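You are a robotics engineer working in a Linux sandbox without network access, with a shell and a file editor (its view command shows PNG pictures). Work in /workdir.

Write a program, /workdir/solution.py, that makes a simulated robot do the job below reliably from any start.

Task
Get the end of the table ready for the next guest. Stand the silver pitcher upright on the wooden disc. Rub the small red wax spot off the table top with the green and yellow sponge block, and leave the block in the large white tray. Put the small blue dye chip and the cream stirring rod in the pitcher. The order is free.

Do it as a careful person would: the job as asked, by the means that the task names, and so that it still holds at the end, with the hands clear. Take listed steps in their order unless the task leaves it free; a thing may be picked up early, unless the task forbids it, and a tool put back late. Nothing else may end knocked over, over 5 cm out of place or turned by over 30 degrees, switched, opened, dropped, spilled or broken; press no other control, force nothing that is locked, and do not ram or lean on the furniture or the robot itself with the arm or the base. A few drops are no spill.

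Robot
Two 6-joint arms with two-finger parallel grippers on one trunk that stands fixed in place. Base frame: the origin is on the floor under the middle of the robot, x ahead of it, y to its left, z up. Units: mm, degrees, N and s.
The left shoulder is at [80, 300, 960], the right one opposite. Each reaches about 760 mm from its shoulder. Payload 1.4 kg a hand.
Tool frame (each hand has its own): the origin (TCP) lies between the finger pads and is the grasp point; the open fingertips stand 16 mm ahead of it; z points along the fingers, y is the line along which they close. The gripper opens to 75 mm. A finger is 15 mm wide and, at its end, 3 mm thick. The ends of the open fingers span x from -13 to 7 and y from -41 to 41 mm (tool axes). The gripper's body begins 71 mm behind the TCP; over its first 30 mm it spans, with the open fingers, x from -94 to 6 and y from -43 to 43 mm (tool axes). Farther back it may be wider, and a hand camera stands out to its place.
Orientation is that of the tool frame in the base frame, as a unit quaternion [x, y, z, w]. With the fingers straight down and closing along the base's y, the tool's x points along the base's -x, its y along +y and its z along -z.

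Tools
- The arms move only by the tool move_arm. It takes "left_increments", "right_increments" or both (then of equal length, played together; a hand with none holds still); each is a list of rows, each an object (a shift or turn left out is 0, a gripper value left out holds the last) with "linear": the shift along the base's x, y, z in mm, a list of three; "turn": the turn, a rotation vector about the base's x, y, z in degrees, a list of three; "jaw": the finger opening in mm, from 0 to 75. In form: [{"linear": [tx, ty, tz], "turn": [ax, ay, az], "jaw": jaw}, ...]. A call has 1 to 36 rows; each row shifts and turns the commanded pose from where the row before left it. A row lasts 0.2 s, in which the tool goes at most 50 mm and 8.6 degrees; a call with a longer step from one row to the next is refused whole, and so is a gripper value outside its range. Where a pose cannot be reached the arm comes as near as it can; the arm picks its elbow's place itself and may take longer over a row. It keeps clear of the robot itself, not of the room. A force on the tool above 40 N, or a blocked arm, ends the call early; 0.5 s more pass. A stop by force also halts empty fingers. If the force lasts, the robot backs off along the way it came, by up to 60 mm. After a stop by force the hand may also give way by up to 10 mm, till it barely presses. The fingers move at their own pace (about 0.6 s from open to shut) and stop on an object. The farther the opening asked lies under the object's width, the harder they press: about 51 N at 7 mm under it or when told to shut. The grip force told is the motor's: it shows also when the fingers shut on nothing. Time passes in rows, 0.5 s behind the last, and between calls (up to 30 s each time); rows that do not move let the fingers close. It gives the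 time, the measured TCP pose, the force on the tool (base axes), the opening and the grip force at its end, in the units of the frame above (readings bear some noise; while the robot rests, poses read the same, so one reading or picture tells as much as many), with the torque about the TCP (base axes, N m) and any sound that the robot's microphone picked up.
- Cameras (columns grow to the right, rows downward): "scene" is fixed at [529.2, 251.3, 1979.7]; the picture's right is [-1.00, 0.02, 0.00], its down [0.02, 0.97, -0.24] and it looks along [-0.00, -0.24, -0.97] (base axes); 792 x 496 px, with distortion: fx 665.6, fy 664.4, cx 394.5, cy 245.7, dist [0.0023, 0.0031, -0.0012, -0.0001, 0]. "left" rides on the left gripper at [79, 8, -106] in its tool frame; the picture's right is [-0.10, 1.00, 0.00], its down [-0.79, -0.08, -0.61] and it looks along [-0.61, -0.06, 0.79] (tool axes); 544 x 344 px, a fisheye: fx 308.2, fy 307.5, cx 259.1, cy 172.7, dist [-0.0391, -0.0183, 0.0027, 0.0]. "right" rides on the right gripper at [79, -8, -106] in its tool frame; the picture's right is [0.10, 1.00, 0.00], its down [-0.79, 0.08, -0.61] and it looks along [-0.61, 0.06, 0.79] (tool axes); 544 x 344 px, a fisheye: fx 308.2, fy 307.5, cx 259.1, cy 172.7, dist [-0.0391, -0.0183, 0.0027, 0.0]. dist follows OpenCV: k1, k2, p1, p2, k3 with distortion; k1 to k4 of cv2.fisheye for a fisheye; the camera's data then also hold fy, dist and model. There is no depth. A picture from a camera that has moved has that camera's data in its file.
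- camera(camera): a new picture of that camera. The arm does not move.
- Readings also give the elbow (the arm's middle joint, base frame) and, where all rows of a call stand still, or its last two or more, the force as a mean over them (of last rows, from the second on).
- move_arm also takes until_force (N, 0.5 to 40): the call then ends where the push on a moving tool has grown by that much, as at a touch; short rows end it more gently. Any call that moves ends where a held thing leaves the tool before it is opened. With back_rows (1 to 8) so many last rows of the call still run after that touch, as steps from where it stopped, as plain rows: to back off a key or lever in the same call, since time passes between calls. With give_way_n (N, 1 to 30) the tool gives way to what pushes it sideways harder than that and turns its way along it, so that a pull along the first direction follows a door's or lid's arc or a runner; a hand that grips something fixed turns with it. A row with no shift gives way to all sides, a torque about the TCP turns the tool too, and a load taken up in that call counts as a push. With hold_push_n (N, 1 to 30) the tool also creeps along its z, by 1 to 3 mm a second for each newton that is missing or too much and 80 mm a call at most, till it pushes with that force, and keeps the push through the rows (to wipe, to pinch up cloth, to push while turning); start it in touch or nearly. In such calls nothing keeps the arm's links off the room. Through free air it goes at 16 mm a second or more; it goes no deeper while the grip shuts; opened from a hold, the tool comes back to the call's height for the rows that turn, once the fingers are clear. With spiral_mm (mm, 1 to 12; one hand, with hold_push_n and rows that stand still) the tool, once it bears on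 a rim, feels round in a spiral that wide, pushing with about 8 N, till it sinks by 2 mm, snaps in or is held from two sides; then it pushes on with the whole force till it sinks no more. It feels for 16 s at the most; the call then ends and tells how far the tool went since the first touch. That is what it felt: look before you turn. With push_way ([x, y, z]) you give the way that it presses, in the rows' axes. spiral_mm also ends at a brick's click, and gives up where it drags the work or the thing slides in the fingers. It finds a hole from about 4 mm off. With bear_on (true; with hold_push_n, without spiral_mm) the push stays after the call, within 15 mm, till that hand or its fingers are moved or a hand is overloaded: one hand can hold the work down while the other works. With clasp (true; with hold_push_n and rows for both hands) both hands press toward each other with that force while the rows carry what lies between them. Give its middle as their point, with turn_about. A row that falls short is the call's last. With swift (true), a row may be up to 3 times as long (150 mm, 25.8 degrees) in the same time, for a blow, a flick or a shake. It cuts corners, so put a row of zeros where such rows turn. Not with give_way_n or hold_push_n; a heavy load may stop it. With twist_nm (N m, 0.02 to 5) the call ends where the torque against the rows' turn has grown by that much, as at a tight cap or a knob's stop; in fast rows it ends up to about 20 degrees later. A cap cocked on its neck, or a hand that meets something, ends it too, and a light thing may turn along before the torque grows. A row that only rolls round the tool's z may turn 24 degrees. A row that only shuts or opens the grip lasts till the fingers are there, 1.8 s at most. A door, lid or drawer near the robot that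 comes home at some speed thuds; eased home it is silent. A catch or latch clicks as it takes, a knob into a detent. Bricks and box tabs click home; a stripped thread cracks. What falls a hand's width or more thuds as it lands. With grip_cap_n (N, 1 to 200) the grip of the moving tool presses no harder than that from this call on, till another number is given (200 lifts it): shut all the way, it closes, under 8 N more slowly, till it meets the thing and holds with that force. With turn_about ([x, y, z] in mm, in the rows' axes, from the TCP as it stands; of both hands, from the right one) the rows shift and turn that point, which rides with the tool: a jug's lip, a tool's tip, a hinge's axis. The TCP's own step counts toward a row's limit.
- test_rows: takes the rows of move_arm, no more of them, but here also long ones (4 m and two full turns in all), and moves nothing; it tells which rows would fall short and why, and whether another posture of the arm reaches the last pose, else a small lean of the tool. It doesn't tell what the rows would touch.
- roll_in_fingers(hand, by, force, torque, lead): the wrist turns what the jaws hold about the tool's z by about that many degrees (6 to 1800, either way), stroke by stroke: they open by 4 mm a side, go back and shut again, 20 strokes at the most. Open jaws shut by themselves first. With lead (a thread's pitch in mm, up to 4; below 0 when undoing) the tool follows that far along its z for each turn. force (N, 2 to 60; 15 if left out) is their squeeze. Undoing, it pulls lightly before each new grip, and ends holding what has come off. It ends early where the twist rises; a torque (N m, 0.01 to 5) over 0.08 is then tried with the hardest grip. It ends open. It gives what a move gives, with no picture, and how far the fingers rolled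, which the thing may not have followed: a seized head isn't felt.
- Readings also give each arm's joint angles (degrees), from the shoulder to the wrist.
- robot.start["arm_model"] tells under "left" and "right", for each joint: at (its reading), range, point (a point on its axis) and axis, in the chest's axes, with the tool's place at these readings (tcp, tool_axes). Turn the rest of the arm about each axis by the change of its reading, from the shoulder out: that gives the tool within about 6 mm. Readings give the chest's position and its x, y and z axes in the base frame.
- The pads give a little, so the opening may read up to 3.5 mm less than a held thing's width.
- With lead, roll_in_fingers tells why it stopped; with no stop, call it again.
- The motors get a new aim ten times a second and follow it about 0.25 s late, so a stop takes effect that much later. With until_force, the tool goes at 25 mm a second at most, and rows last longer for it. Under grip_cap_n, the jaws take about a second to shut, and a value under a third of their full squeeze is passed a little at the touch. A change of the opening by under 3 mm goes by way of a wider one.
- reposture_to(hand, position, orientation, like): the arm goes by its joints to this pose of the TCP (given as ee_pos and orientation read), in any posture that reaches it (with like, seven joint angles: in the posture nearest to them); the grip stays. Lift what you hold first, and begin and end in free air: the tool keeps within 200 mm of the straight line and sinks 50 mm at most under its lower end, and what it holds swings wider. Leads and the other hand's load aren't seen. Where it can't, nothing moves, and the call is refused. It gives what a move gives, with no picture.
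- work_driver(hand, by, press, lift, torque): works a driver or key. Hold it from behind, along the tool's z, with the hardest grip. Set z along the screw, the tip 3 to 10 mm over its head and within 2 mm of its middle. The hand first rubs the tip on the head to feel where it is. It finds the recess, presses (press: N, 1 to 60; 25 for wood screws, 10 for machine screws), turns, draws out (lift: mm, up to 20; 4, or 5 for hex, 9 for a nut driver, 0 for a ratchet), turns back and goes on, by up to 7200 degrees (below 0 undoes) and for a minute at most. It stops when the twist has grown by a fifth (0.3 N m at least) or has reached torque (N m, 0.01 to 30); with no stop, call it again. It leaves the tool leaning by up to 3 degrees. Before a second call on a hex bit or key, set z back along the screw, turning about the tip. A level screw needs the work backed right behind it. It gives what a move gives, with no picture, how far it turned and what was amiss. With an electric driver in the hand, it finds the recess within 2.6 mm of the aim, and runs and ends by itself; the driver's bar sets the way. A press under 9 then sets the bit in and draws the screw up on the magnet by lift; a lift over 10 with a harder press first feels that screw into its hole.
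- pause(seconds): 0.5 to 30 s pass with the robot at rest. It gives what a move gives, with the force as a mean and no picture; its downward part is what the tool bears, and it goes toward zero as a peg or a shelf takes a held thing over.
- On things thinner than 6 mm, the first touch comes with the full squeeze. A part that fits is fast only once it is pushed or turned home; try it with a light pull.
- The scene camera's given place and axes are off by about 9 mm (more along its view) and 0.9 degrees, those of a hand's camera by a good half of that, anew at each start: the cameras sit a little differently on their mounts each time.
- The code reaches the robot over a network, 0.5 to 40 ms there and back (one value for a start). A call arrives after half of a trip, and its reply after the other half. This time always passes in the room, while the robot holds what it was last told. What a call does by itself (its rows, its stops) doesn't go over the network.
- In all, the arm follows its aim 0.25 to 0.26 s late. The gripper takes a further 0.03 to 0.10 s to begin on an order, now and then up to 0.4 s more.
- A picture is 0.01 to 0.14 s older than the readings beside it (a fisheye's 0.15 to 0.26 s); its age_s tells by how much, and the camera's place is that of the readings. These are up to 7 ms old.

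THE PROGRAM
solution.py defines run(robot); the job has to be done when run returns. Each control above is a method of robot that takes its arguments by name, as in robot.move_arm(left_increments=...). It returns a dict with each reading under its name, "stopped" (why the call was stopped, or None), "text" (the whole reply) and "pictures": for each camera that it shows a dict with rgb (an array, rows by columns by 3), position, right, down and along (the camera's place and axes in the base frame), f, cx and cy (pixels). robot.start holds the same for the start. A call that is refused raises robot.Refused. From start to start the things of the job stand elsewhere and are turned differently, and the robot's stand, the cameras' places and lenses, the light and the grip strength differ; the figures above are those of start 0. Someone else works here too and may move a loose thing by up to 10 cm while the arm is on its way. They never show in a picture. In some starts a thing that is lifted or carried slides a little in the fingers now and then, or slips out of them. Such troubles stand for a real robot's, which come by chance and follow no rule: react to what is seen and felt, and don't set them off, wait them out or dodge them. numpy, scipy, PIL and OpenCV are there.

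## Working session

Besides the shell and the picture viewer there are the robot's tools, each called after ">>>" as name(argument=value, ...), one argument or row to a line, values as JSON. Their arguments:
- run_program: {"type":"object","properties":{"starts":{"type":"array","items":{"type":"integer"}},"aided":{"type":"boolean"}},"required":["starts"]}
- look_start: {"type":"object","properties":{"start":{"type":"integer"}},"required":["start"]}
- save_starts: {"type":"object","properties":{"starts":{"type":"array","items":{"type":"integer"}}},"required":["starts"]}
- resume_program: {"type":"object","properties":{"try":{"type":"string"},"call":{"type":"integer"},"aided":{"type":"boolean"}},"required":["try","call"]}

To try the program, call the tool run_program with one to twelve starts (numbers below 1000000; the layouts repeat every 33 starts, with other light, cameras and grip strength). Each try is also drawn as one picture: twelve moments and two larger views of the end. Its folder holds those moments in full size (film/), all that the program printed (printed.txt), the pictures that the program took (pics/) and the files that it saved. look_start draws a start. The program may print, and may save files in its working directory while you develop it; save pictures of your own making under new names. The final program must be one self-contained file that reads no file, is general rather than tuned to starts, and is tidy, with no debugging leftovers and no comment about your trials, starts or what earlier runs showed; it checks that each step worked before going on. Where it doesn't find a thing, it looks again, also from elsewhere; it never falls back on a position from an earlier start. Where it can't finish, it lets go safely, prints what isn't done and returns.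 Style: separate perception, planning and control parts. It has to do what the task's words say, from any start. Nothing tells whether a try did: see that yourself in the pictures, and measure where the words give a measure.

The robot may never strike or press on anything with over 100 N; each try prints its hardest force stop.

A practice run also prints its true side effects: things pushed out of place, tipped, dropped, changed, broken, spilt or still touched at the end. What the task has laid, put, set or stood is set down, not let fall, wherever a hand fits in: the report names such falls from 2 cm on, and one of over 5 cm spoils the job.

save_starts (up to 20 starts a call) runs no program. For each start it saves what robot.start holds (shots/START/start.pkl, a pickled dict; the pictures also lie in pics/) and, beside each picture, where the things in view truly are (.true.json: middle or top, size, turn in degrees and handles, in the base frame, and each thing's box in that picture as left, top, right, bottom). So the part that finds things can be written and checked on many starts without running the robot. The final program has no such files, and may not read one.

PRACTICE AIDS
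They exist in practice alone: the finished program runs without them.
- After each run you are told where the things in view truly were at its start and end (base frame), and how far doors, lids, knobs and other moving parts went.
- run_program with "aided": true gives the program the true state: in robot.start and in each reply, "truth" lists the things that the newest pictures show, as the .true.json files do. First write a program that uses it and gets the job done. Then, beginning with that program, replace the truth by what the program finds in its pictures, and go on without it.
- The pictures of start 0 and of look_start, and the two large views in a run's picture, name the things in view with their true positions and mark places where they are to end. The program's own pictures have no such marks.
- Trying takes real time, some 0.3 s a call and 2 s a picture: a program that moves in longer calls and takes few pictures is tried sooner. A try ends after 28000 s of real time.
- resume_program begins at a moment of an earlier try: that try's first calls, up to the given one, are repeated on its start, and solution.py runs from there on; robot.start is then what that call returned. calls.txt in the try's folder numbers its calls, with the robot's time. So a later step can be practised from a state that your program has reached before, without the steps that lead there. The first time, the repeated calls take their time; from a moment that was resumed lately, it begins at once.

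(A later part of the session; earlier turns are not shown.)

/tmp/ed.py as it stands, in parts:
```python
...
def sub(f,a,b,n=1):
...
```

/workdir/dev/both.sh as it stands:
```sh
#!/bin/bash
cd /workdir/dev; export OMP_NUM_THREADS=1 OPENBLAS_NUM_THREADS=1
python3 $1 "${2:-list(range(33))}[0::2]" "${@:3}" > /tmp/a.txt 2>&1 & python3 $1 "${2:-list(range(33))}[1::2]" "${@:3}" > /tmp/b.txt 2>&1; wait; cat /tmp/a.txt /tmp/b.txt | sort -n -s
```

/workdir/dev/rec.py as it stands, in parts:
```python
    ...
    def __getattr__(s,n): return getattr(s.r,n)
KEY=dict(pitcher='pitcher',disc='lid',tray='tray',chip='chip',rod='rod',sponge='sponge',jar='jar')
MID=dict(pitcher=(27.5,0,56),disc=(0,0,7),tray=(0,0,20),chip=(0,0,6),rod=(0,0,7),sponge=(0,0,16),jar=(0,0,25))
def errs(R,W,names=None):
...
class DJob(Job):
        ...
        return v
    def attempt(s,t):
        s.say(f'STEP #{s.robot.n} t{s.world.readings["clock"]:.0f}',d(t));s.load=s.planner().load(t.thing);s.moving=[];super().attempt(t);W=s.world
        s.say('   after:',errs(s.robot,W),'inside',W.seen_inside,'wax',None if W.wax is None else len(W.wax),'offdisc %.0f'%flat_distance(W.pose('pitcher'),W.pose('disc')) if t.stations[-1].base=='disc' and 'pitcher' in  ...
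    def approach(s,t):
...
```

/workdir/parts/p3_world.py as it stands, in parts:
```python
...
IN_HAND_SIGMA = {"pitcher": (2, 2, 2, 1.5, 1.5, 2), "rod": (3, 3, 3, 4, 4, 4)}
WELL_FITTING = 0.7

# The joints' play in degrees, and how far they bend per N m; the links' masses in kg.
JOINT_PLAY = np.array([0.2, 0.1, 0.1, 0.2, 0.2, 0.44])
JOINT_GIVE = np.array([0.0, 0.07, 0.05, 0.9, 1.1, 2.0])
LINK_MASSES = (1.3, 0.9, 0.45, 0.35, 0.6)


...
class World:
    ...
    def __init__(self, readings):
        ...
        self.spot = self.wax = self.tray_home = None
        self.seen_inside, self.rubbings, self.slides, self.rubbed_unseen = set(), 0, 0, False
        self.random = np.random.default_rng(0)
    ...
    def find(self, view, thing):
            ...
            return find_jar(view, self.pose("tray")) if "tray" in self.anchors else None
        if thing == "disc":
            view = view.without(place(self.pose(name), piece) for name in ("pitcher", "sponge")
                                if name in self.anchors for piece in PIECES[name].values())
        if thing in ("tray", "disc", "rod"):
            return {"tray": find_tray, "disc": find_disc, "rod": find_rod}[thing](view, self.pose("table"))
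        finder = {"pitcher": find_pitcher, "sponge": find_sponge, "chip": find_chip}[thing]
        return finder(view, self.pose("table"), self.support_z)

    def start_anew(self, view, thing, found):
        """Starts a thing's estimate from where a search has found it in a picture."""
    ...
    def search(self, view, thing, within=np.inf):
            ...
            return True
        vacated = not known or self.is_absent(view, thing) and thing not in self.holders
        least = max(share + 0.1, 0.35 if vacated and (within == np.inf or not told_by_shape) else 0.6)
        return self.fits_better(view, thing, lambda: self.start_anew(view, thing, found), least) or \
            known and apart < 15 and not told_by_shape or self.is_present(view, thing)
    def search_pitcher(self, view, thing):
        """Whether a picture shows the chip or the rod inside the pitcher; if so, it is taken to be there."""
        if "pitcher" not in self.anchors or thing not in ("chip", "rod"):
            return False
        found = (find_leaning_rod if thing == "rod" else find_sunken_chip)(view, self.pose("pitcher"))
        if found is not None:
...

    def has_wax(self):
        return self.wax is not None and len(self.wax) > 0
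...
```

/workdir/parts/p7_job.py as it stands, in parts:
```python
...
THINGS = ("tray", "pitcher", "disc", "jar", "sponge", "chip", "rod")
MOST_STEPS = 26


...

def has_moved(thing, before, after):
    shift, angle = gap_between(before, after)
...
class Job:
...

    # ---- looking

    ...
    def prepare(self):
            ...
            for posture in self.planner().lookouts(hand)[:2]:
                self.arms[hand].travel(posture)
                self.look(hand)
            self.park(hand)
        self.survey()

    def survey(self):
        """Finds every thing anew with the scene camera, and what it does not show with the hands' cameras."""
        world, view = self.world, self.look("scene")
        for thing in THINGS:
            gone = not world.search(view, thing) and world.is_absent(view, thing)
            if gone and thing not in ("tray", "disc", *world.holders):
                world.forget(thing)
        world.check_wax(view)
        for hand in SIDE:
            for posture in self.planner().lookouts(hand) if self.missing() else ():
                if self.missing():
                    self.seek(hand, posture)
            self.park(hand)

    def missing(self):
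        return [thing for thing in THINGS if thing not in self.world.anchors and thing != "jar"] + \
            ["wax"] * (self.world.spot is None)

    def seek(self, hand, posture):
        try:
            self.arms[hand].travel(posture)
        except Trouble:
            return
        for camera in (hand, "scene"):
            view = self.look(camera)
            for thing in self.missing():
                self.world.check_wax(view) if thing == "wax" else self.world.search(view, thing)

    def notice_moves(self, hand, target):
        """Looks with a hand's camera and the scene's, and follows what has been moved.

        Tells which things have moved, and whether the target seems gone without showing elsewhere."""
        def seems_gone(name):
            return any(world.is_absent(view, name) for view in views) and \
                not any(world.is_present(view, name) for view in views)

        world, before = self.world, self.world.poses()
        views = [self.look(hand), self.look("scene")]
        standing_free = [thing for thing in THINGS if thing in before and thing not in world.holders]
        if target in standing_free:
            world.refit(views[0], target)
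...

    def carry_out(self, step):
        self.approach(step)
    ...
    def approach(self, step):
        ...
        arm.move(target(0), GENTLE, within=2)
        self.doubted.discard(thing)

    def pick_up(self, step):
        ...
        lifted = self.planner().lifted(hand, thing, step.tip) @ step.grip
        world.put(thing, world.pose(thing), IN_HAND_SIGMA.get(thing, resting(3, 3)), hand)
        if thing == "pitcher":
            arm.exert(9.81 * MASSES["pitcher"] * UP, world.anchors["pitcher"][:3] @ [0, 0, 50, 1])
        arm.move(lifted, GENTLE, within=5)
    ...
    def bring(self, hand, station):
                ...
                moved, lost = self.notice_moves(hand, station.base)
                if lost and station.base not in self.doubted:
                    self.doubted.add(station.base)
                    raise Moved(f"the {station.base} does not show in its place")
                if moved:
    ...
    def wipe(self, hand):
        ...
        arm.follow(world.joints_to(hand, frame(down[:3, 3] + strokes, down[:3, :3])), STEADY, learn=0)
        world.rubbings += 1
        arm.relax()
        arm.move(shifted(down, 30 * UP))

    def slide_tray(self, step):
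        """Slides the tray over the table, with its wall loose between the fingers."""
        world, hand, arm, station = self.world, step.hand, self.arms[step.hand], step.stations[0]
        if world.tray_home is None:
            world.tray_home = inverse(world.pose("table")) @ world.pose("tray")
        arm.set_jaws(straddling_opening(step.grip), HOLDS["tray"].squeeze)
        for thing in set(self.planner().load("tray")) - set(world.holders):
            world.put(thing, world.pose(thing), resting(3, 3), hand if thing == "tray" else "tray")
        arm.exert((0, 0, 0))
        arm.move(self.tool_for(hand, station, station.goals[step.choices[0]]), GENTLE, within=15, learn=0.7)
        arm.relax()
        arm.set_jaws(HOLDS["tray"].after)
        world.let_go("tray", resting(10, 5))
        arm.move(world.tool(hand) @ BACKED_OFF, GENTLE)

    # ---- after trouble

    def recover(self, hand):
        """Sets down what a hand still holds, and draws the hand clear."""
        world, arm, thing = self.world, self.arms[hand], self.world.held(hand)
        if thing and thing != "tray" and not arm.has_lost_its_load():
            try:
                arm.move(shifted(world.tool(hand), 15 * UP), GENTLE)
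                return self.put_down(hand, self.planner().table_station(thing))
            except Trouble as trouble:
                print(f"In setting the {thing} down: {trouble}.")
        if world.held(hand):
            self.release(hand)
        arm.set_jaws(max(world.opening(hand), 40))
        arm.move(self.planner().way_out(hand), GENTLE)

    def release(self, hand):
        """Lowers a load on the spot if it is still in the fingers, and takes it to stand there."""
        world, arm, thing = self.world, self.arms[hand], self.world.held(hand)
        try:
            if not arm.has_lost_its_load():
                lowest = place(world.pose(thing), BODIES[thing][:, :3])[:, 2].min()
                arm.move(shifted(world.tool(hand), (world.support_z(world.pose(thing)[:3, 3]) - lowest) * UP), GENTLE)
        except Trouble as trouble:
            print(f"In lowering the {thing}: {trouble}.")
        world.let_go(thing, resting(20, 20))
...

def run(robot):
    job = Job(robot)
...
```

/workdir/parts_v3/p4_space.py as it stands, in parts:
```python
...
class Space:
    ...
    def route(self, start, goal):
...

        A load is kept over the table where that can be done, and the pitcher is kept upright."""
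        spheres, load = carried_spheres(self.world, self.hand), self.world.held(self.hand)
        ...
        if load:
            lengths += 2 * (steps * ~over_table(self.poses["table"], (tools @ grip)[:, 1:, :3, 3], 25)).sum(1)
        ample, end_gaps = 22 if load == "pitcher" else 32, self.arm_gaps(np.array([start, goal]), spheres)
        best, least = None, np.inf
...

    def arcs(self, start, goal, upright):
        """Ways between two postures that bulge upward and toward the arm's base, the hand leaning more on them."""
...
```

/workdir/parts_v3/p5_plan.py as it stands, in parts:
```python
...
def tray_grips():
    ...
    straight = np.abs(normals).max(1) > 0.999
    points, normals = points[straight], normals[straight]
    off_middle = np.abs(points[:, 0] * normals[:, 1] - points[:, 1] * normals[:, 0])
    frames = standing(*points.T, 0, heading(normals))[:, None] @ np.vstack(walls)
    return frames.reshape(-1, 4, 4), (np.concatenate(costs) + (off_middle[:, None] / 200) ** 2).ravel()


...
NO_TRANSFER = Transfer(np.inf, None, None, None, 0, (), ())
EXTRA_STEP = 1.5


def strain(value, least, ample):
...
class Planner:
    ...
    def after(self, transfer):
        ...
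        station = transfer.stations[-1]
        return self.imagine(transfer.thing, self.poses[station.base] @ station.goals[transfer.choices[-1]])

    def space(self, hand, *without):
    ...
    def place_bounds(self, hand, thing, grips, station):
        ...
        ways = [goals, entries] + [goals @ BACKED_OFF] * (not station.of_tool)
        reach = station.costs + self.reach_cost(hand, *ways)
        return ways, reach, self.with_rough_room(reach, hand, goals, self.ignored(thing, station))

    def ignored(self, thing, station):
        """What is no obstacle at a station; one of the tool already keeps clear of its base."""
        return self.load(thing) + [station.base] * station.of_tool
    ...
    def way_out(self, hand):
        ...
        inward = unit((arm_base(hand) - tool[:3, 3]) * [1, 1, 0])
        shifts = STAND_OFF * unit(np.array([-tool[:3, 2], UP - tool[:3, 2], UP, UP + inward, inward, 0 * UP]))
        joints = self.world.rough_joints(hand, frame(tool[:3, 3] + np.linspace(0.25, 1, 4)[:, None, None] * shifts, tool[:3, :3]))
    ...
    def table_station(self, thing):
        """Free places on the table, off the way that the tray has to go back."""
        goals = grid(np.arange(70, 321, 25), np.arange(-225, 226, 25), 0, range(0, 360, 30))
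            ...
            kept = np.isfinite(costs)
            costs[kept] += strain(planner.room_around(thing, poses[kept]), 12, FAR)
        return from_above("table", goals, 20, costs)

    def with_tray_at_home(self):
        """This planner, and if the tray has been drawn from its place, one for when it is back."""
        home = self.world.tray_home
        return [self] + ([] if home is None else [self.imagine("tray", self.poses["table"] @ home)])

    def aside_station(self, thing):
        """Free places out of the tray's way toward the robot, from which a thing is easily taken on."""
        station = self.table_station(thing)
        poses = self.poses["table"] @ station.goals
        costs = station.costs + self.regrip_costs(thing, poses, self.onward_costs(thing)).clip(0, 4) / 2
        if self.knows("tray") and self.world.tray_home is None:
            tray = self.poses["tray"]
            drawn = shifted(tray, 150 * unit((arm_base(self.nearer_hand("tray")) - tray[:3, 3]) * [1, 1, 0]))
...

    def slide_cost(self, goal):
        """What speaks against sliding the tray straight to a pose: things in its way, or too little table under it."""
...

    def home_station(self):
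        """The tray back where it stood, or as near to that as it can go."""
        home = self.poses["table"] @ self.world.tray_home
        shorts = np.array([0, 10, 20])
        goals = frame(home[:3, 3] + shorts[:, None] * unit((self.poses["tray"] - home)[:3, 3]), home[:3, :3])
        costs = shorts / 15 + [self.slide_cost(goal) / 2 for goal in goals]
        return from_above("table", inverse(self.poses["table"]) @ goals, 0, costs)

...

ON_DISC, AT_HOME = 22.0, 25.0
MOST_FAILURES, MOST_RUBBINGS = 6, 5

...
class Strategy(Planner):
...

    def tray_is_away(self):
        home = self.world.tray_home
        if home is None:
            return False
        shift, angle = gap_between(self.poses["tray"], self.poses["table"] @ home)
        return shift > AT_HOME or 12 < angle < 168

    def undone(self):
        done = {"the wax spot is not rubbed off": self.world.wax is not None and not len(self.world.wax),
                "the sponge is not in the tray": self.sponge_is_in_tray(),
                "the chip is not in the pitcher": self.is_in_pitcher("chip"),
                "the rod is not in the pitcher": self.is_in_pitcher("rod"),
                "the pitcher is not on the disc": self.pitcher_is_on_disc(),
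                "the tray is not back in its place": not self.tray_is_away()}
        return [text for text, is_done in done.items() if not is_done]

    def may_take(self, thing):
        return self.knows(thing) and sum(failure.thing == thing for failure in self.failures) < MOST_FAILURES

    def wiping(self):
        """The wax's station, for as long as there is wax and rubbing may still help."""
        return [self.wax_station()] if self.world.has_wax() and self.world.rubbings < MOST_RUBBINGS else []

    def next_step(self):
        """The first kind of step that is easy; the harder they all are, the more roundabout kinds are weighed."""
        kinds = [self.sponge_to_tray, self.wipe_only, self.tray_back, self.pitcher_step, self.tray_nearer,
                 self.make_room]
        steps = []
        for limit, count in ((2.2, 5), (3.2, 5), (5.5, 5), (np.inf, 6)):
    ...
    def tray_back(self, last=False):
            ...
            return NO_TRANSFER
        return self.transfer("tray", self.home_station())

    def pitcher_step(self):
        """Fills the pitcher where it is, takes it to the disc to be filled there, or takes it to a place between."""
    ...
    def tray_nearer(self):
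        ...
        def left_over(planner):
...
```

```bash
cd /workdir/dev; cat > /tmp/e5.py <<'E'
import sys; sys.path.insert(0,'/workdir/dev')
from ed import *
cut('p3_world.py','''        if thing == "disc":
            view = view.without''','''        finder = {"pitcher"''','''        if thing == "disc":
            return self.find_free_disc(view)
        if thing in ("tray", "rod"):
            return (find_tray if thing == "tray" else find_rod)(view, self.pose("table"))
''')
sub('p3_world.py','''    def start_anew''','''    def find_free_disc(self, view):
        """The disc, unless it is under the pitcher, where a shadow could be taken for it."""
        covers = [thing for thing in ("pitcher", "sponge") if thing in self.anchors]
        view = view.without(place(self.pose(thing), piece) for thing in covers for piece in PIECES[thing].values())
        found = find_disc(view, self.pose("table"))
        under = found is not None and "pitcher" in covers and flat_distance(found, self.pose("pitcher")) < 50
        return None if under else found

    def start_anew''')
sub('p3_world.py','''        vacated = not known or self.is_absent(view, thing) and thing not in self.holders
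        least = max(share + 0.1, 0.35 if vacated and (within == np.inf or not told_by_shape) else 0.6)
''','''        vacated = not known or self.is_absent(view, thing) and thing not in self.holders
        least = max(share + 0.1, LEAST_SHARE[thing][not vacated])
''')
sub('p3_world.py','WELL_FITTING = 0.7\n','''WELL_FITTING = 0.7

# How much of its outline must fit for a thing to be taken as found at a new place: if it is missed at its old
# one, and if it may only be hidden there.
LEAST_SHARE = {"tray": (0.4, 0.6), "pitcher": (0.35, 0.6), "disc": (0.6, 0.8), "sponge": (0.3, 0.5), "chip": (0.3, 0.5),
               "rod": (0.45, 0.6)}
''')
# --- routes
sub('p4_space.py','''        A load is kept over the table where that can be done, and the pitcher is kept upright."""''','''        The pitcher is kept upright on it."""''')
sub('p4_space.py','''            lengths += 2 * (steps * ~over_table(self.poses["table"], (tools @ grip)[:, 1:, :3, 3], 25)).sum(1)
''','''            lengths += 3 * (steps[:, 1::3] * self.hazard(load, tools[:, 1::3] @ grip)).sum(1)
''')
sub('p4_space.py','''    def arcs(self''','''    def hazard(self, load, poses):
        """How bad it would be if a load slipped or sagged at some poses: off the table, over a thing, or near one."""
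        others, spheres = Space(self.world, None, self.poses, ["table"]), BODIES[load][::len(BODIES[load]) // 36 + 1]
        fallen = shifted(poses, (TABLE_Z - poses[..., 2:3, 3]) * UP)
        return 2 * ~over_table(self.poses["table"], poses[..., :3, 3], 25) + (others.body_gaps(fallen, spheres) < 0) + \\
            3 * (1 - others.body_gaps(poses, spheres) / FAR)

    def arcs(self''')
# --- planner: tray
sub('p5_plan.py','''    points, normals = points[straight], normals[straight]
    off_middle = np.abs(points[:, 0] * normals[:, 1] - points[:, 1] * normals[:, 0])
    frames = standing(*points.T, 0, heading(normals))[:, None] @ np.vstack(walls)
    return frames.reshape(-1, 4, 4), (np.concatenate(costs) + (off_middle[:, None] / 200) ** 2).ravel()
''','''    frames = standing(*points[straight].T, 0, heading(normals[straight]))[:, None] @ np.vstack(walls)
    return frames.reshape(-1, 4, 4), np.tile(np.concatenate(costs), straight.sum())


# How far from its middle the table's friction on the tray acts, and the fingers' friction along its wall.
FRICTION_RADIUS, WALL_FRICTION = 145.0, 0.5


def slid_tray(points, shifts, middle):
    """How the tray moves when points of its wall are taken along; all in its frame, as is the middle of its weight."""
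    points, shifts = np.broadcast_arrays(points[..., :2], shifts[..., :2])
    at_end = np.abs(points[..., 0]) - TRAY_LENGTH / 2 > np.abs(points[..., 1]) - TRAY_WIDTH / 2
    centre, angle, step = middle + 0 * points, np.zeros(at_end.shape), shifts / 8
    for number in range(8):
        wall = np.where(at_end, 0, np.pi / 2) + angle
        across = np.stack([np.cos(wall), np.sin(wall)], -1)
        along = across[..., ::-1] * [-1, 1]
        lever = (points + (number + 0.5) * step - centre)[..., ::-1] * [-1, 1] / FRICTION_RADIUS
        sticking = step - lever * dot(lever, step) / (1 + dot(lever, lever))
        slant = dot(sticking, along) / (dot(sticking, across) + 1e-9)
        force = across + along * np.where(np.abs(slant) < WALL_FRICTION, slant,
                                          WALL_FRICTION * np.sign(dot(sticking, along) * dot(step, across)))
        force *= dot(step, across) / dot(force + lever * dot(lever, force), across)
        centre, angle = centre + force, angle + dot(lever, force)[..., 0] / FRICTION_RADIUS
    return standing(centre[..., 0], centre[..., 1], 0, np.degrees(angle)) @ frame(-np.append(middle, 0))


def tray_gap(first, second):
    """How far what stands in the tray is moved between two of its poses."""
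    spots = box((-120, 120), (-50, 50), (0,))
    return np.linalg.norm(place(first, spots) - place(second, spots), axis=-1).max(-1)
''')
sub('p5_plan.py','''        reach = station.costs + self.reach_cost(hand, *ways)
''','''        reach = station.costs + self.reach_cost(hand, *ways)
        if thing == "tray":
            ends = self.slid(self.poses["tray"] @ grips[:, None], goals)
            reach += (tray_gap(ends, self.poses[station.base] @ station.entries) / 25) ** 2
''')
sub('p5_plan.py','''    def slide_cost(self''','''    def slid(self, before, after):
        """The tray's pose once a tool astride its wall has moved from one pose to another."""
        to_tray = inverse(self.poses["tray"])
        loads = [thing for thing in self.load("tray") if thing in MASSES]
        middle = np.average([(to_tray @ self.poses[thing])[:2, 3] for thing in loads], 0, [MASSES[t] for t in loads])
        start, end = (to_tray @ before)[..., :3, 3], (to_tray @ after)[..., :3, 3]
        return self.poses["tray"] @ slid_tray(start, end - start, middle)

    def slide_cost(self''')
cut('p5_plan.py','    def home_station','\n\n# =====','''    def home_station(self):
        """The tray back where it stood.  Its entry is that place; as the tray veers, its goals lie around it."""
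        home = self.world.tray_home
        goals = home @ frame(box((-20, 0, 20), (-20, 0, 20), (0,)))
        costs = flat_distance(goals, home) / 100 + [self.slide_cost(self.poses["table"] @ goal) / 2 for goal in goals]
        return Station("table", goals, np.array([home] * len(goals)), costs)
''')
cut('p5_plan.py','    def with_tray_at_home','    def aside_station','''    def tray_is_away(self):
        home = self.world.tray_home
        return home is not None and tray_gap(self.poses["tray"], self.poses["table"] @ home) > AT_HOME

    def with_tray_at_home(self):
        """This planner, and if the tray has been drawn from its place, one for when it is back."""
        if not self.tray_is_away():
            return [self]
        return [self, self.imagine("tray", self.poses["table"] @ self.world.tray_home)]

''')
cut('p5_plan.py','''    def tray_is_away(self):
        home = self.world.tray_home
        if home is None:''','    def undone','')
sub('p5_plan.py','ON_DISC, AT_HOME = 22.0, 25.0\nMOST_FAILURES, MOST_RUBBINGS = 6, 5','ON_DISC = 22.0\nMOST_FAILURES, MOST_RUBBINGS, MOST_SLIDES = 6, 5, 6')
sub('p5_plan.py','EXTRA_STEP = 1.5\n','EXTRA_STEP = 1.5\nAT_HOME = 32.0\n')
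sub('p5_plan.py','if self.knows("tray") and self.world.tray_home is None:','if self.knows("tray") and not self.tray_is_away():')
sub('p5_plan.py','''        """Free places on the table, off the way that the tray has to go back."""''','''        """Free places on the table, off the way that the tray has to go back, and leaving the wax in sight."""''')
sub('p5_plan.py','''            costs[kept] += strain(planner.room_around(thing, poses[kept]), 12, FAR)
        return from_above("table", goals, 20, costs)
''','''            costs[kept] += strain(planner.room_around(thing, poses[kept]), 12, FAR)
        if self.world.has_wax():
            apart = np.linalg.norm(place(goals, BODIES[thing][::5, :3]) - self.world.spot.mean(0), axis=-1).min(1)
            costs += np.minimum(strain(apart, 40, 70), 4)
        return from_above("table", goals, 20, costs)

    def as_it_hangs(self, hand, station):
        """A station for a load that has turned in the fingers, and rights itself as it is lowered."""
        thing, tool = self.world.held(hand), self.world.tool(hand)
        pose = self.poses[thing]
        upright = frame(tool[:3, 3], turn(2, yaw_of(pose))) @ frame(-(inverse(pose) @ tool)[:3, 3])
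        hanging = inverse(upright) @ pose
        sag = -place(hanging, BODIES[thing][:, :3])[:, 2].min()
        return station._replace(goals=station.goals @ hanging, entries=shifted(station.entries @ hanging, sag * UP))
''')
cut('p5_plan.py','    def undone','    def next_step','''    def undone(self):
        world = self.world
        done = {"the wax spot is not seen to be gone": world.wax is not None and not world.has_wax(),
                "the sponge is not in the tray": self.sponge_is_in_tray(),
                "the chip is not seen in the pitcher": self.is_in_pitcher("chip") and "chip" in world.seen_inside,
                "the rod is not seen in the pitcher": self.is_in_pitcher("rod") and "rod" in world.seen_inside,
                "the pitcher is not on the disc": self.pitcher_is_on_disc(),
                "the tray is not back in its place": not self.tray_is_away()}
        return [text for text, is_done in done.items() if not is_done]

    def may_take(self, thing):
        return self.knows(thing) and sum(failure.thing == thing for failure in self.failures) < MOST_FAILURES and \\
            (thing != "tray" or self.world.slides < MOST_SLIDES)

    def wiping(self):
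        """The wax's station, for as long as wax is seen and rubbing may still help."""
        world = self.world
        return [self.wax_station()] * 1 if world.has_wax() and not world.rubbed_unseen and \\
            world.rubbings < MOST_RUBBINGS else []

'''.replace('''        return [self.wax_station()] * 1 if world.has_wax() and not world.rubbed_unseen and \\
            world.rubbings < MOST_RUBBINGS else []''','''        due = world.has_wax() and not world.rubbed_unseen and world.rubbings < MOST_RUBBINGS
        return [self.wax_station()] if due else []'''))
sub('p5_plan.py','''        return self.transfer("tray", self.home_station())
''','''        step, home = self.transfer("tray", self.home_station()), self.poses["table"] @ self.world.tray_home
        if not step.hand:
            return step
        end = self.slid(self.poses["tray"] @ step.grip, self.poses["table"] @ step.stations[0].goals[step.choices[0]] @ step.grip)
        return step if tray_gap(end, home) < tray_gap(self.poses["tray"], home) - 8 else NO_TRANSFER
''')
sub('p5_plan.py','''        step = self.transfer("tray", self.pull_station(''','''        if self.wipe_only().cost < 7:
            return NO_TRANSFER
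        step = self.transfer("tray", self.pull_station(''')
sub('p5_plan.py','''        """Draws the tray nearer, to get the pitcher out of it or the sponge into it."""''','''        """Draws the tray nearer, to get the pitcher out of it or the sponge into it, but not over wax."""''')
E
python3 /tmp/e5.py; sed -n 1,110p ../parts/p0_base.py
```

```text
"""Gets the end of the table ready for the next guest.

The wax spot is rubbed off with the sponge, the sponge is left in the tray, the dye chip and the
stirring rod go into the pitcher, and the pitcher is stood on the wooden disc.

Parts: geometry, perception, planning, control, and the job itself.  Units are mm, degrees and N.
"""
import copy
import itertools
from collections import namedtuple

import cv2
import numpy as np
from scipy.spatial import ConvexHull
from scipy.spatial.transform import Rotation

# ======================================================================================
# Geometry: frames, the arms and the shapes of the things
# ======================================================================================

UP = np.array([0.0, 0.0, 1.0])
SIDE = {"left": 1, "right": -1}


def turn(axis, degrees):
    """Rotation matrices about the x, y or z axis (0, 1, 2); degrees may be an array."""
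    angle = np.radians(np.asarray(degrees, float))
    i, j = (axis + 1) % 3, (axis + 2) % 3
    matrix = np.zeros(angle.shape + (3, 3))
    matrix[..., axis, axis] = 1
    matrix[..., i, i] = matrix[..., j, j] = np.cos(angle)
    matrix[..., j, i] = np.sin(angle)
    matrix[..., i, j] = -np.sin(angle)
    return matrix


def frame(position=(0, 0, 0), axes=None):
    """Homogeneous frames from positions and rotation matrices."""
    position = np.asarray(position, float)
    axes = np.eye(3) if axes is None else np.asarray(axes, float)
    result = np.zeros(np.broadcast_shapes(position.shape[:-1], axes.shape[:-2]) + (4, 4))
    result[..., :3, :3], result[..., :3, 3], result[..., 3, 3] = axes, position, 1
    return result


def inverse(pose):
    axes = np.swapaxes(pose[..., :3, :3], -1, -2)
    return frame(-(axes @ pose[..., :3, 3:])[..., 0], axes)


def place(pose, points):
    """Points given in a frame, expressed in its parent."""
    return points @ np.swapaxes(pose[..., :3, :3], -1, -2) + pose[..., None, :3, 3]


def shifted(pose, shift):
    result = np.array(pose, float)
    result[..., :3, 3] += shift
    return result


def standing(x, y, z, yaw=0.0):
    """The frame of an upright thing."""
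    return frame(np.stack(np.broadcast_arrays(x, y, z), -1), turn(2, yaw))


def heading(vector):
    return np.degrees(np.arctan2(vector[..., 1], vector[..., 0]))


def yaw_of(pose):
    return heading(pose[..., :3, 0])


def wrap(degrees):
    return (degrees + 180) % 360 - 180


def unit(vector):
    return vector / (np.linalg.norm(vector, axis=-1, keepdims=True) + 1e-12)


def from_rotvec(degrees):
    return Rotation.from_rotvec(degrees, degrees=True).as_matrix()


def to_rotvec(axes):
    return Rotation.from_matrix(axes).as_rotvec(degrees=True)


def gap_between(a, b):
    """How far apart two frames are: (mm, degrees)."""
    trace = np.einsum("...ij,...ij", a[..., :3, :3], b[..., :3, :3])
    return (np.linalg.norm(a[..., :3, 3] - b[..., :3, 3], axis=-1),
            np.degrees(np.arccos(np.clip((trace - 1) / 2, -1, 1))))


def between(a, b, shares):
    """Frames on the straight way from one frame to another."""
    shares = np.asarray(shares, float)[:, None]
    return frame(a[:3, 3] + shares * (b - a)[:3, 3],
                 from_rotvec(shares * to_rotvec(b[:3, :3] @ a[:3, :3].T)) @ a[:3, :3])


def tilt_of(pose):
    return np.degrees(np.arccos(np.clip(pose[..., 2, 2], -1, 1)))


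def flat_distance(a, b):
    return np.linalg.norm(a[..., :2, 3] - b[..., :2, 3], axis=-1)
```

```bash
cd /workdir/dev; cat > /tmp/e6.py <<'E'
import sys; sys.path.insert(0,'/workdir/dev')
from ed import *
sub('p0_base.py','def from_rotvec','def dot(a, b):\n    return (a * b).sum(-1, keepdims=True)\n\n\ndef from_rotvec')
sub('p0_base.py','from collections import namedtuple\n','from collections import namedtuple\nfrom contextlib import contextmanager\n')
cut('p5_plan.py','''        step, home = self.transfer("tray", self.home_station())''','    def pitcher_step','''        step = self.transfer("tray", self.home_station())
        return step if step.hand and self.after(step).tray_offset() < self.tray_offset() - 8 else NO_TRANSFER

''')
sub('p5_plan.py','''        return self.imagine(transfer.thing, self.poses[station.base] @ station.goals[transfer.choices[-1]])
''','''        pose = self.poses[station.base] @ station.goals[transfer.choices[-1]]
        if transfer.thing == "tray":
            pose = self.slid(self.poses["tray"] @ transfer.grip, pose @ transfer.grip)
        return self.imagine(transfer.thing, pose)
''')
sub('p5_plan.py','''    def tray_is_away(self):
        home = self.world.tray_home
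        return home is not None and tray_gap(self.poses["tray"], self.poses["table"] @ home) > AT_HOME
''','''    def tray_offset(self):
        home = self.world.tray_home
        return 0 if home is None else tray_gap(self.poses["tray"], self.poses["table"] @ home)

    def tray_is_away(self):
        return self.tray_offset() > AT_HOME
''')
sub('p5_plan.py','UP + inward, inward, 0 * UP]','UP + inward, inward]')
sub('p3_world.py','self.seen_inside, self.rubbings, self.slides, self.rubbed_unseen = set(), 0, 0, False','''self.handled, self.seen_inside = set(), set()
        self.rubbings, self.slides, self.rubbed_unseen = 0, 0, False''')
sub('p3_world.py','''        if "pitcher" not in self.anchors or thing not in ("chip", "rod"):
            return False
''','''        if "pitcher" not in self.anchors or thing not in self.handled & {"chip", "rod"}:
            return False
''')
sub('p3_world.py','''    def has_wax''','''    def locate(self, view, thing):
        """Searches the pitcher for a thing that may have got into it, and else the whole picture."""
        lies_free = thing not in self.holders and self.is_present(view, thing)
        return not lies_free and self.search_pitcher(view, thing) or self.search(view, thing)

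    def has_wax''')
cut('p7_job.py','def has_moved','    # ---- looking','''@contextmanager
def reporting(doing):
    """Lets the job go on after trouble in something that it can try anew, or do without."""
    try:
        yield
    except Trouble as trouble:
        print(f"In {doing}: {trouble}.")


def has_moved(thing, before, after):
    shift, angle = gap_between(before, after)
    return shift > 15 or thing in ("pitcher", "rod") and angle > 15


def parked(hand):
    return joints_for(hand, aimed_tool(hand, [300, 450 * SIDE[hand], 1100], 25))


class Job:
    """Looks, takes the step that the strategy chooses, and looks again, till nothing is left to do."""

    def __init__(self, robot):
        self.robot, self.world = robot, World(robot.start)
        self.arms = {hand: Arm(robot, self.world, hand) for hand in SIDE}
        self.failures, self.alarms = [], 0

    def planner(self):
        return Strategy(self.world, self.failures)

    def run(self):
        """Tells what is left undone."""
        self.prepare()
        for _ in range(MOST_STEPS):
            step = self.planner().next_step()
            if not step.hand and self.planner().undone():
                self.look_around(self.unseen)
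                step = self.planner().next_step()
            if not step.hand:
                break
            self.attempt(step)
        step = self.planner().tray_back(last=True)
        if step.hand:
            self.attempt(step)
        return self.planner().undone()

    def attempt(self, step):
        try:
            self.carry_out(step)
            self.alarms = 0
        except Trouble as trouble:
            print(f"With the {step.thing}: {trouble}.")
            if isinstance(trouble, Moved):
                self.alarms += 1
            else:
                self.failures.append(step)
            self.recover(step.hand)
        self.park(step.hand)
        self.survey()

''')
sub('p7_job.py','''                self.arms[hand].travel(posture)
                self.look(hand)
            self.park(hand)
''','''                with reporting("looking around"):
                    self.arms[hand].travel(posture)
                    self.look(hand)
            self.park(hand)
''')
cut('p7_job.py','    def survey','    def carry_out','''    def survey(self):
        """Finds every thing anew with the scene camera, and what it does not show with the hands' cameras."""
        world, view = self.world, self.look("scene")
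        for thing in THINGS:
            gone = not world.locate(view, thing) and world.is_absent(view, thing)
            if gone and thing not in ("tray", "disc", *world.holders):
                world.forget(thing)
        world.check_wax(view)
        self.look_around(self.missing)
        if world.tray_home is None and "tray" in world.anchors:
            world.tray_home = inverse(world.pose("table")) @ world.pose("tray")

    def missing(self):
        things = [thing for thing in THINGS if thing not in self.world.anchors and thing != "jar"]
        return things + ["wax"] * (self.world.spot is None)

    def unseen(self):
        """What is missing, and what has been dealt with but not seen since."""
        world = self.world
        inside = [thing for thing in world.riding_with("pitcher") if thing not in world.seen_inside]
        return self.missing() + inside + ["wax"] * world.rubbed_unseen

    def look_around(self, sought):
        """Looks from one side after another, for as long as sought names any things."""
        world = self.world
        for hand in SIDE:
            for posture in self.planner().lookouts(hand):
                if not sought():
                    break
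                with reporting("looking around"):
                    self.arms[hand].travel(posture)
                for camera in (hand, "scene"):
                    view = self.look(camera)
                    for thing in sought():
                        if thing == "wax":
                            world.check_wax(view)
                        else:
                            world.locate(view, thing)
            self.park(hand)

    def notice_moves(self, hand, target):
        """Looks with a hand's camera and the scene's, and follows what has been moved.

        Tells which things have moved, and whether the target seems gone without showing elsewhere."""
        def seems_gone(name):
            return any(world.is_absent(view, name) for view in (near, far)) and \\
                not any(world.is_present(view, name) for view in (near, far))

        world, before = self.world, self.world.poses()
        near, far = self.look(hand), self.look("scene")
        standing_free = [thing for thing in THINGS if thing in before and thing not in world.holders]
        if target in standing_free:
            world.refit(near, target)
        lost = [thing for thing in standing_free
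                if seems_gone(thing) and not any(world.search(view, thing, FARTHEST_MOVE) for view in (far, near))]
        moved = [thing for thing in standing_free if has_moved(thing, before[thing], world.pose(thing))]
        shaded = world.held(hand) and not world.is_absent(far, target)
        return moved, target in lost and not shaded

    def confirm(self, hand, thing):
        """Makes sure that a thing is still in its place, and that nothing has been put in the way to it."""
        moved, lost = self.notice_moves(hand, thing)
        if moved and self.alarms < MOST_ALARMS:
            raise Moved(f"the {moved[0]} has been moved")
        if lost and self.alarms < MOST_ALARMS / 2:
            raise Moved(f"the {thing} does not show in its place")

    # ---- handling

    def park(self, hand):
        """Takes an empty hand out of the way; if that fails, it draws clear, looks, and tries again."""
        for _ in range(4):
            with reporting("drawing back"):
                if np.abs(self.world.joints[hand] - parked(hand)).max() > 4:
                    self.arms[hand].travel(parked(hand))
                return
            self.draw_clear(hand)
            self.look("scene")
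        raise Trouble(f"the {hand} arm cannot be drawn back")

''')
sub('p7_job.py','MOST_STEPS = 26\n','MOST_STEPS, MOST_ALARMS = 26, 4\nFARTHEST_MOVE = 150.0\n')
sub('p7_job.py','        self.doubted.discard(thing)\n','')
sub('p7_job.py','''                if lost and station.base not in self.doubted:
                    self.doubted.add(station.base)
''','''                if lost and not self.alarms:
''')
sub('p7_job.py','''resting(3, 3)), hand)
''','''resting(3, 3)), hand)
        world.handled.add(thing)
''')
sub('p7_job.py','        world.rubbings += 1\n','        world.rubbings, world.rubbed_unseen = world.rubbings + 1, True\n')
cut('p7_job.py','    def slide_tray','def run(robot)','''    def slide_tray(self, step):
        """Slides the tray over the table, with its wall loose between the fingers."""
        world, hand, arm, station = self.world, step.hand, self.arms[step.hand], step.stations[0]
        arm.set_jaws(straddling_opening(step.grip), HOLDS["tray"].squeeze)
        planner, start = self.planner(), world.tool(hand)
        grip = inverse(world.pose("tray")) @ start
        world.slides += 1
        arm.exert((0, 0, 0))
        try:
            arm.move(world.pose("table") @ station.goals[step.choices[0]] @ grip, GENTLE, within=15, learn=0.7)
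        finally:
            poses = planner.imagine("tray", planner.slid(start, world.tool(hand))).poses
            for thing in set(planner.load("tray")) - set(world.holders):
                world.put(thing, poses[thing], resting(12, 5))
        arm.relax()
        arm.set_jaws(HOLDS["tray"].after)
        arm.move(world.tool(hand) @ BACKED_OFF, GENTLE)

    # ---- after trouble

    def recover(self, hand):
        """Sets down what a hand still holds, and draws the hand clear."""
        world, arm, thing = self.world, self.arms[hand], self.world.held(hand)
        for as_it_hangs in (False, True) if thing == "pitcher" else (False,):
            if world.held(hand) and not arm.has_lost_its_load():
                with reporting(f"setting the {thing} down"):
                    self.set_aside(hand, as_it_hangs)
                    return
        if world.held(hand):
            self.release(hand)
        self.draw_clear(hand)

    def set_aside(self, hand, as_it_hangs):
        world, thing = self.world, self.world.held(hand)
        with reporting(f"lifting the {thing}"):
            self.arms[hand].move(shifted(world.tool(hand), 15 * UP), GENTLE)
        if self.arms[hand].has_lost_its_load():
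            raise Trouble("it is no longer in the fingers")
        station = self.planner().table_station(thing)
        self.put_down(hand, self.planner().as_it_hangs(hand, station) if as_it_hangs else station)
        world.let_go(thing, resting(20, 20) if as_it_hangs else resting(6, 6))

    def release(self, hand):
        """Lowers a load on the spot if it is still in the fingers, and takes it to stand there."""
        world, arm, thing = self.world, self.arms[hand], self.world.held(hand)
        if not arm.has_lost_its_load():
            lowest = place(world.pose(thing), BODIES[thing][:, :3])[:, 2].min()
            height = lowest - world.support_z(world.pose(thing)[:3, 3])
            with reporting(f"lowering the {thing}"):
                arm.move(shifted(world.tool(hand), -height * UP), GENTLE)
        world.let_go(thing, resting(20, 20))

    def draw_clear(self, hand):
        """Eases off, opens the fingers, and takes them a short way from whatever is near."""
        arm = self.arms[hand]
        with reporting("easing off"):
            arm.relax()
        with reporting("opening the fingers"):
            arm.set_jaws(max(self.world.opening(hand) + 12, 42))
        with reporting("drawing clear"):
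            arm.move(self.planner().way_out(hand), GENTLE)


''')
E
python3 /tmp/e6.py; python3 build.py; cat t_str.py fake.py d.py | head -120
```

```text
from off import *
from t_plan import d
def sim(W,n=14):
    W.wax=np.array([[96.,-48,0]]);o=[];hist=[W.poses()]
    for i in range(n):
        S=Strategy(W)
        if not S.undone(): break
        t=S.next_step()
        if not t.hand: o.append('STUCK '+str(S.undone()));break
        st=t.stations[-1];g=S.poses[st.base]@st.goals[t.choices[-1]]
        o.append(f"{t.thing[:3]}>{'wax>'*(len(t.stations)>1)}{st.base[:3]} {d(t)}"+(f"z{st.goals[t.choices[0]][2,3]:.0f}" if st.of_tool else '')+(f" {flat_distance(g,S.poses['tray']):.0f}mm" if t.thing=='tray' else ''))
        if len(t.stations)>1: W.wax=W.wax[:0]
        if st.base=='pitcher': W.put(t.thing,g if t.thing=='rod' else S.poses['pitcher'],resting(1,1),'pitcher')
        else:
            if t.thing=='tray' and W.tray_home is None: W.tray_home=inverse(S.poses['table'])@S.poses['tray']
            A=S.after(t)
            for k in S.load(t.thing):
                if k not in W.holders: W.put(k,A.poses[k],resting(1,1))
        hist.append(W.poses())
    else: o.append('LOOP')
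    return o,hist
if __name__=='__main__':
  for s in eval(sys.argv[1]):
    t0=time.process_time();o,_=sim(world(s))
    print(s,' | '.join(o),f'{time.process_time()-t0:.0f}s',flush=True)
from off import *
import sol
class FakeRobot:
    class Refused(Exception): pass
    def __init__(s,W):
        s.W=W;s.t=0;s.cmd={h:tool_pose(h,W.joints[h]) for h in SIDE};s.jaw={h:75. for h in SIDE};s.width=10
    def reply(s):
        r={'stopped':None,'clock':s.t}
        for h in SIDE:
            c=s.cmd[h];q=joints_for(h,c);assert np.isfinite(q).all()
            a=s.job.arms[h]
            if a.load_trim is not None: q=a.wanted;c=tool_pose(h,q)
            else: q=q-a.lead-a.trim;c=tool_pose(h,q)
            r[h+'_ee_pos']=c[:3,3];r[h+'_orientation']=Rotation.from_matrix(c[:3,:3]).as_quat();r[h+'_joint angles']=np.insert(q,2,0);r[h+'_opening']=s.jaw[h];r[h+'_force']=[0,0,0];r[h+'_finger_force']=20
        return r
    def move_arm(s,grip_cap_n=None,**k):
        for key,rows in k.items():
            h=key.split('_')[0];assert 1<=len(rows)<=36
            for r in rows:
                l=np.array(r.get('linear',[0,0,0.]));t=np.array(r.get('turn',[0,0,0.]));assert np.linalg.norm(l)<50 and np.linalg.norm(t)<8.6
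                s.cmd[h]=frame(s.cmd[h][:3,3]+l,from_rotvec(t)@s.cmd[h][:3,:3]);s.t+=.2
                if 'jaw' in r: s.jaw[h]=r['jaw'] or s.width
            s.t+=.5
        return s.reply()
def fake_job(s):
    W=world(s);R=FakeRobot(W);J=Job.__new__(Job);R.job=J;J.robot=R;J.world=W;W.read({**W.readings,**{h+'_joint angles':np.insert(W.joints[h],2,0) for h in SIDE}})
    for h in SIDE: W.told[h]=R.cmd[h]
    J.arms={h:Arm(R,W,h) for h in SIDE};J.look=lambda c:None;W.wax=W.spot=np.array([[96.,-48,0]]);J.failures=[];J.doubted=set();return J
from fake import *
from rec import d
import traceback
for s in eval(sys.argv[1]):
    J=fake_job(s);W=J.world;t0=time.process_time();o=[]
    J.prepare=lambda:[(J.arms[h].travel(p)) for h in SIDE for p in J.planner().lookouts(h)[:2]+[parked(h)]]
    J.survey=lambda:None;J.notice_moves=lambda *a:([],False);W.search_pitcher=lambda *a:None
    wipe=J.wipe
    def w(h): wipe(h);W.wax=W.wax[:0]
    J.wipe=w;att=J.attempt
    def a(t): o.append(d(t));att(t)
    J.attempt=a
    try: u=J.run()
    except Exception: traceback.print_exc();u='EXC'
    print(s,' | '.join(o),u,f'{J.robot.t:.0f}s cpu {time.process_time()-t0:.0f}',flush=True)
```

```bash
cd /workdir/dev; python3 - <<'E'
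from ed import *
sub('p7_job.py','self.world.opening(hand) + 12, 42','self.world.opening(hand) + 16, 42')
import re
def s2(f,a,b):
    s=open(f).read();assert a in s,(f,a);open(f,'w').write(s.replace(a,b))
s2('t_str.py',"W.wax=np.array([[96.,-48,0]]);o=[]","W.spot=W.wax=np.array([[96.,-48,0]]);W.seen_inside={'chip','rod'};W.tray_home=inverse(W.pose('table'))@W.pose('tray');o=[]")
s2('t_str.py',"            if t.thing=='tray' and W.tray_home is None: W.tray_home=inverse(S.poses['table'])@S.poses['tray']\n            A=S.after(t)\n","            A=S.after(t)\n            if t.thing=='tray': o[-1]+=f' miss{tray_gap(A.poses[\"tray\"],S.poses[\"table\"]@st.entries[t.choices[0]]):.0f}';W.slides+=1\n")
s2('fake.py',"J.doubted=set()","J.alarms=0;W.tray_home=inverse(W.pose('table'))@W.pose('tray');W.seen_inside={'chip','rod'};J.look_around=lambda f:None")
s2('d.py',"W.wax=W.wax[:0]","W.wax=W.wax[:0];W.rubbed_unseen=False")
s2('rec.py',"    def attempt(s,t):\n","    def attempt(s,t):\n        if s.world.readings['clock']>CAP: raise Trouble('time cap')\n")
s2('rec.py',"KEY=dict","CAP=850\nKEY=dict")
E
python3 build.py; time bash both.sh t_str.py "list(range(33))" | cut -c1-330
```

```text
0 spo>wax>tab 0.4r/20 | pit>dis 1.4r/60 | spo>tra 1.2r/38 | chi>pit 0.4l/22z61 | rod>pit 0.5l/27 11s
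1 spo>wax>tab 0.4r/20 | pit>tab 0.3r/48+10 | chi>pit 0.2l/12z61 | pit>dis 0.0l/62H | spo>tra 1.0r/38 | rod>pit 0.6l/12 21s
2 spo>wax>tra 2.0r/30 | tra>tab 0.1r/23 180mm miss2 | pit>tab 0.0r/48 | tra>tab 0.1r/23 180mm miss5 | chi>pit 0.0l/0z61 | pit>dis 0.0r/62H | rod>pit 0.5l/12 30s
3 spo>wax>tab 0.3r/10 | pit>dis 0.0l/62H | spo>tra 1.0r/38 | chi>pit 1.5l/0z86 | rod>pit 0.5l/12 11s
4 spo>wax>tra 2.1r/45 | tra>tab 0.3r/27 100mm miss2 | pit>tab 0.4r/48+10 | tra>tab 0.2r/27 100mm miss3 | chi>pit 3.8l/45+10z61 | rod>pit 2.4l/38 | pit>dis 0.1l/68H 28s
5 spo>wax>tab 0.3r/10 | pit>dis 1.8l/60+10 | spo>tra 1.3r/38 | chi>pit 0.8l/12z68 | rod>pit 0.5l/24 12s
6 spo>wax>tab 0.4r/20 | pit>tab 0.0r/48 | spo>tra 0.7r/30 | pit>tab 0.0l/55H | chi>pit 0.6r/36z61 | rod>pit 2.4l/38 | pit>dis 0.0r/62H 27s
7 spo>wax>tab 0.4r/20 | pit>tab 0.0r/62H | chi>pit 1.7l/36z61 | rod>pit 0.5l/27 | pit>dis 0.0l/40 | tra>tab 2.5r/41 80mm miss5 | spo>tra 1.8r/45 | tra>tab 1.0r/41 80mm miss0 95s
8 spo>wax>tab 0.3r/10 | pit>dis 0.0r/62H | chi>pit 0.7r/22z68 | rod>pit 0.7l/38 | spo>tra 2.5r/45 67s
9 spo>wax>tab 0.3r/10 | pit>tab 0.3r/48+10 | chi>pit 0.4r/30z61 | pit>dis 0.0l/62H | spo>tra 1.2r/38 | rod>pit 0.6l/24 25s
10 spo>wax>tab 1.0r/30 | pit>tab 1.7r/60+10 | spo>tra 1.3r/45 | chi>pit 0.9l/22z68 | pit>dis 0.0l/62H | rod>pit 0.6l/24 22s
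11 spo>wax>tab 0.4r/10 | pit>dis 1.0r/54+10 | spo>tra 1.2r/38 | chi>pit 0.2l/22z61 | rod>pit 0.5l/27 11s
12 spo>wax>tab 0.4r/20 | pit>tab 1.9r/60+10 | chi>pit 0.2l/12z61 | pit>dis 0.0l/40 | spo>tra 2.0r/45 | rod>pit 0.5l/12 29s
13 spo>wax>tab 0.4r/20 | pit>tab 0.0r/62H | chi>pit 1.3l/50z61 | rod>pit 2.4l/38 | pit>dis 0.0l/62H | spo>tra 1.2r/38 51s
14 spo>wax>tab 0.3r/10 | tra>tab 0.1r/23 200mm miss2 | spo>tra 0.3r/10 | pit>tab 0.3r/48+10 | tra>tab 0.7r/37 200mm miss9 | chi>pit 0.7l/22z61 | rod>pit 0.5l/27 | pit>dis 0.0r/62H 28s
15 spo>wax>tab 0.3r/10 | tra>tab 0.1r/23 200mm miss3 | spo>tra 0.3r/10 | pit>tab 0.3r/48+10 | tra>tab 0.2r/27 200mm miss1 | chi>pit 0.2l/12z61 | rod>pit 0.4l/24 | pit>dis 0.0r/62H 35s
16 spo>wax>tra 0.4r/20 | pit>tab 0.3r/48+10 | chi>pit 5.0l/50z61 | rod>pit 2.5l/38 | pit>dis 0.0r/48H 15s
17 spo>wax>tab 0.3r/10 | tra>tab 0.4r/37 160mm miss7 | spo>tra 1.4r/38 | pit>tab 0.3r/48+10 | tra>tab 0.3r/37 160mm miss5 | chi>pit 0.1l/12z61 | pit>dis 0.0l/40 | rod>pit 0.4l/12 44s
18 spo>wax>tra 0.8r/30 | tra>tab 0.1r/23 140mm miss5 | pit>tab 0.6r/54 | tra>tab 0.2r/27 140mm miss3 | pit>tab 0.8r/54 | chi>pit 0.7l/30z61 | rod>pit 2.5l/38 | pit>dis 0.1r/68H 34s
19 spo>wax>tab 0.4r/20 | pit>tab 0.4r/48+10 | spo>tra 1.6r/45 | chi>pit 1.5r/45z61 | pit>dis 0.0l/62H | rod>pit 0.9l/0 34s
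20 spo>wax>tra 1.4r/30 | pit>tab 1.9r/60+10 | chi>pit 0.7r/41z61 | rod>pit 2.5l/38 | pit>dis 0.2r/68H 23s
21 spo>wax>tab 3.2r/30 | pit>tab 2.0r/60+10 | chi>pit 0.7l/30z61 | rod>pit 0.5l/27 | pit>dis 0.0l/62H | spo>tra 2.3r/45 68s
22 spo>wax>tab 0.4r/20 | pit>tab 0.0r/48 | spo>tra 0.9r/38 | chi>pit 0.4r/30z61 | rod>pit 0.8l/38 | pit>dis 0.0l/62H 28s
23 spo>wax>tab 0.3r/10 | pit>tab 0.3r/48+10 | pit>tab 0.0r/40 | spo>tra 1.2r/38 | chi>pit 0.5r/30z61 | rod>pit 0.5l/24 | pit>dis 0.0r/62H 42s
24 spo>wax>tra 0.4r/20 | pit>tab 0.4r/48+10 | chi>pit 0.6r/36z61 | rod>pit 2.6l/38 | pit>dis 0.1r/62H 19s
25 spo>wax>tab 0.4r/20 | pit>tab 0.3r/48+10 | spo>tra 1.8r/38 | chi>pit 0.6l/12z68 | rod>pit 0.5l/12 | pit>dis 0.0l/62H 28s
26 spo>wax>tab 0.3r/10 | pit>dis 1.2r/54+10 | spo>tra 1.3r/45 | chi>pit 2.6l/30z94 | rod>pit 0.8l/24 19s
27 spo>wax>tab 0.8r/30 | pit>tab 1.2r/54+10 | chi>pit 0.9l/22z68 | rod>pit 0.5l/27 | pit>dis 0.0l/62H | spo>tra 1.3r/45 21s
28 spo>wax>tra 1.3r/30 | tra>tab 0.1r/23 180mm miss2 | pit>tab 0.8r/54+10 | tra>tab 0.2r/27 180mm miss4 | chi>pit 0.3l/22z61 | rod>pit 0.5l/27 | pit>dis 0.0l/62H 25s
29 spo>wax>tab 0.3r/10 | pit>tab 0.1r/48 | spo>tra 0.8r/30 | chi>pit 0.1l/12z61 | pit>dis 0.0l/48 | rod>pit 0.5l/12 29s
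30 spo>wax>tab 0.4r/20 | pit>tab 0.0r/48 | spo>tra 0.7r/30 | pit>tab 0.0l/62H | chi>pit 0.9r/41z61 | rod>pit 2.4l/38 | pit>dis 0.0r/62H 29s
31 spo>wax>tab 0.3r/10 | tra>tab 2.1r/23 100mm miss4 | spo>tra 0.7r/30 | pit>tab 2.1r/60+10 | chi>pit 0.2l/12z61 | rod>pit 0.4l/24 | pit>dis 0.0r/62H | tra>tab 0.2r/27 100mm miss6 23s
32 spo>wax>tab 0.3r/10 | tra>tab 0.2r/27 100mm miss2 | pit>dis 0.5l/62+10H | spo>tra 0.8r/30 | tra>tab 0.3r/27 100mm miss9 | chi>pit 0.1l/0z61 | rod>pit 0.4l/12 35s
real	9m27.783s
user	16m38.444s
sys	0m29.059s
```

```bash
cd /workdir/dev; python3 -c "print([s%33 for s in (3084,4109,5133,6166,8190,9220,12297,13216,14242,15250,16282,17318)])"; time bash both.sh d.py "[17,0]" | cut -c1-400
```

```text
[15, 17, 18, 28, 6, 13, 21, 16, 19, 4, 13, 26]
0 sponge>wax>table 0.4 r/20 | pitcher>disc 1.4 r/60 | sponge>tray 1.2 r/38 | chip>pitcher 0.4 l/22 | rod>pitcher 0.5 l/27 [] 218s cpu 24
17 sponge>wax>table 0.3 r/10 | tray>table 0.4 r/37 | sponge>tray 1.4 r/38 | pitcher>table 0.4 r/48+10 | tray>table 0.3 r/37 | chip>pitcher 0.1 l/12 | pitcher>disc 0.0 l/40 | rod>pitcher 0.4 l/12 [] 298s cpu 53
real	0m59.216s
user	1m24.792s
sys	0m1.382s
```

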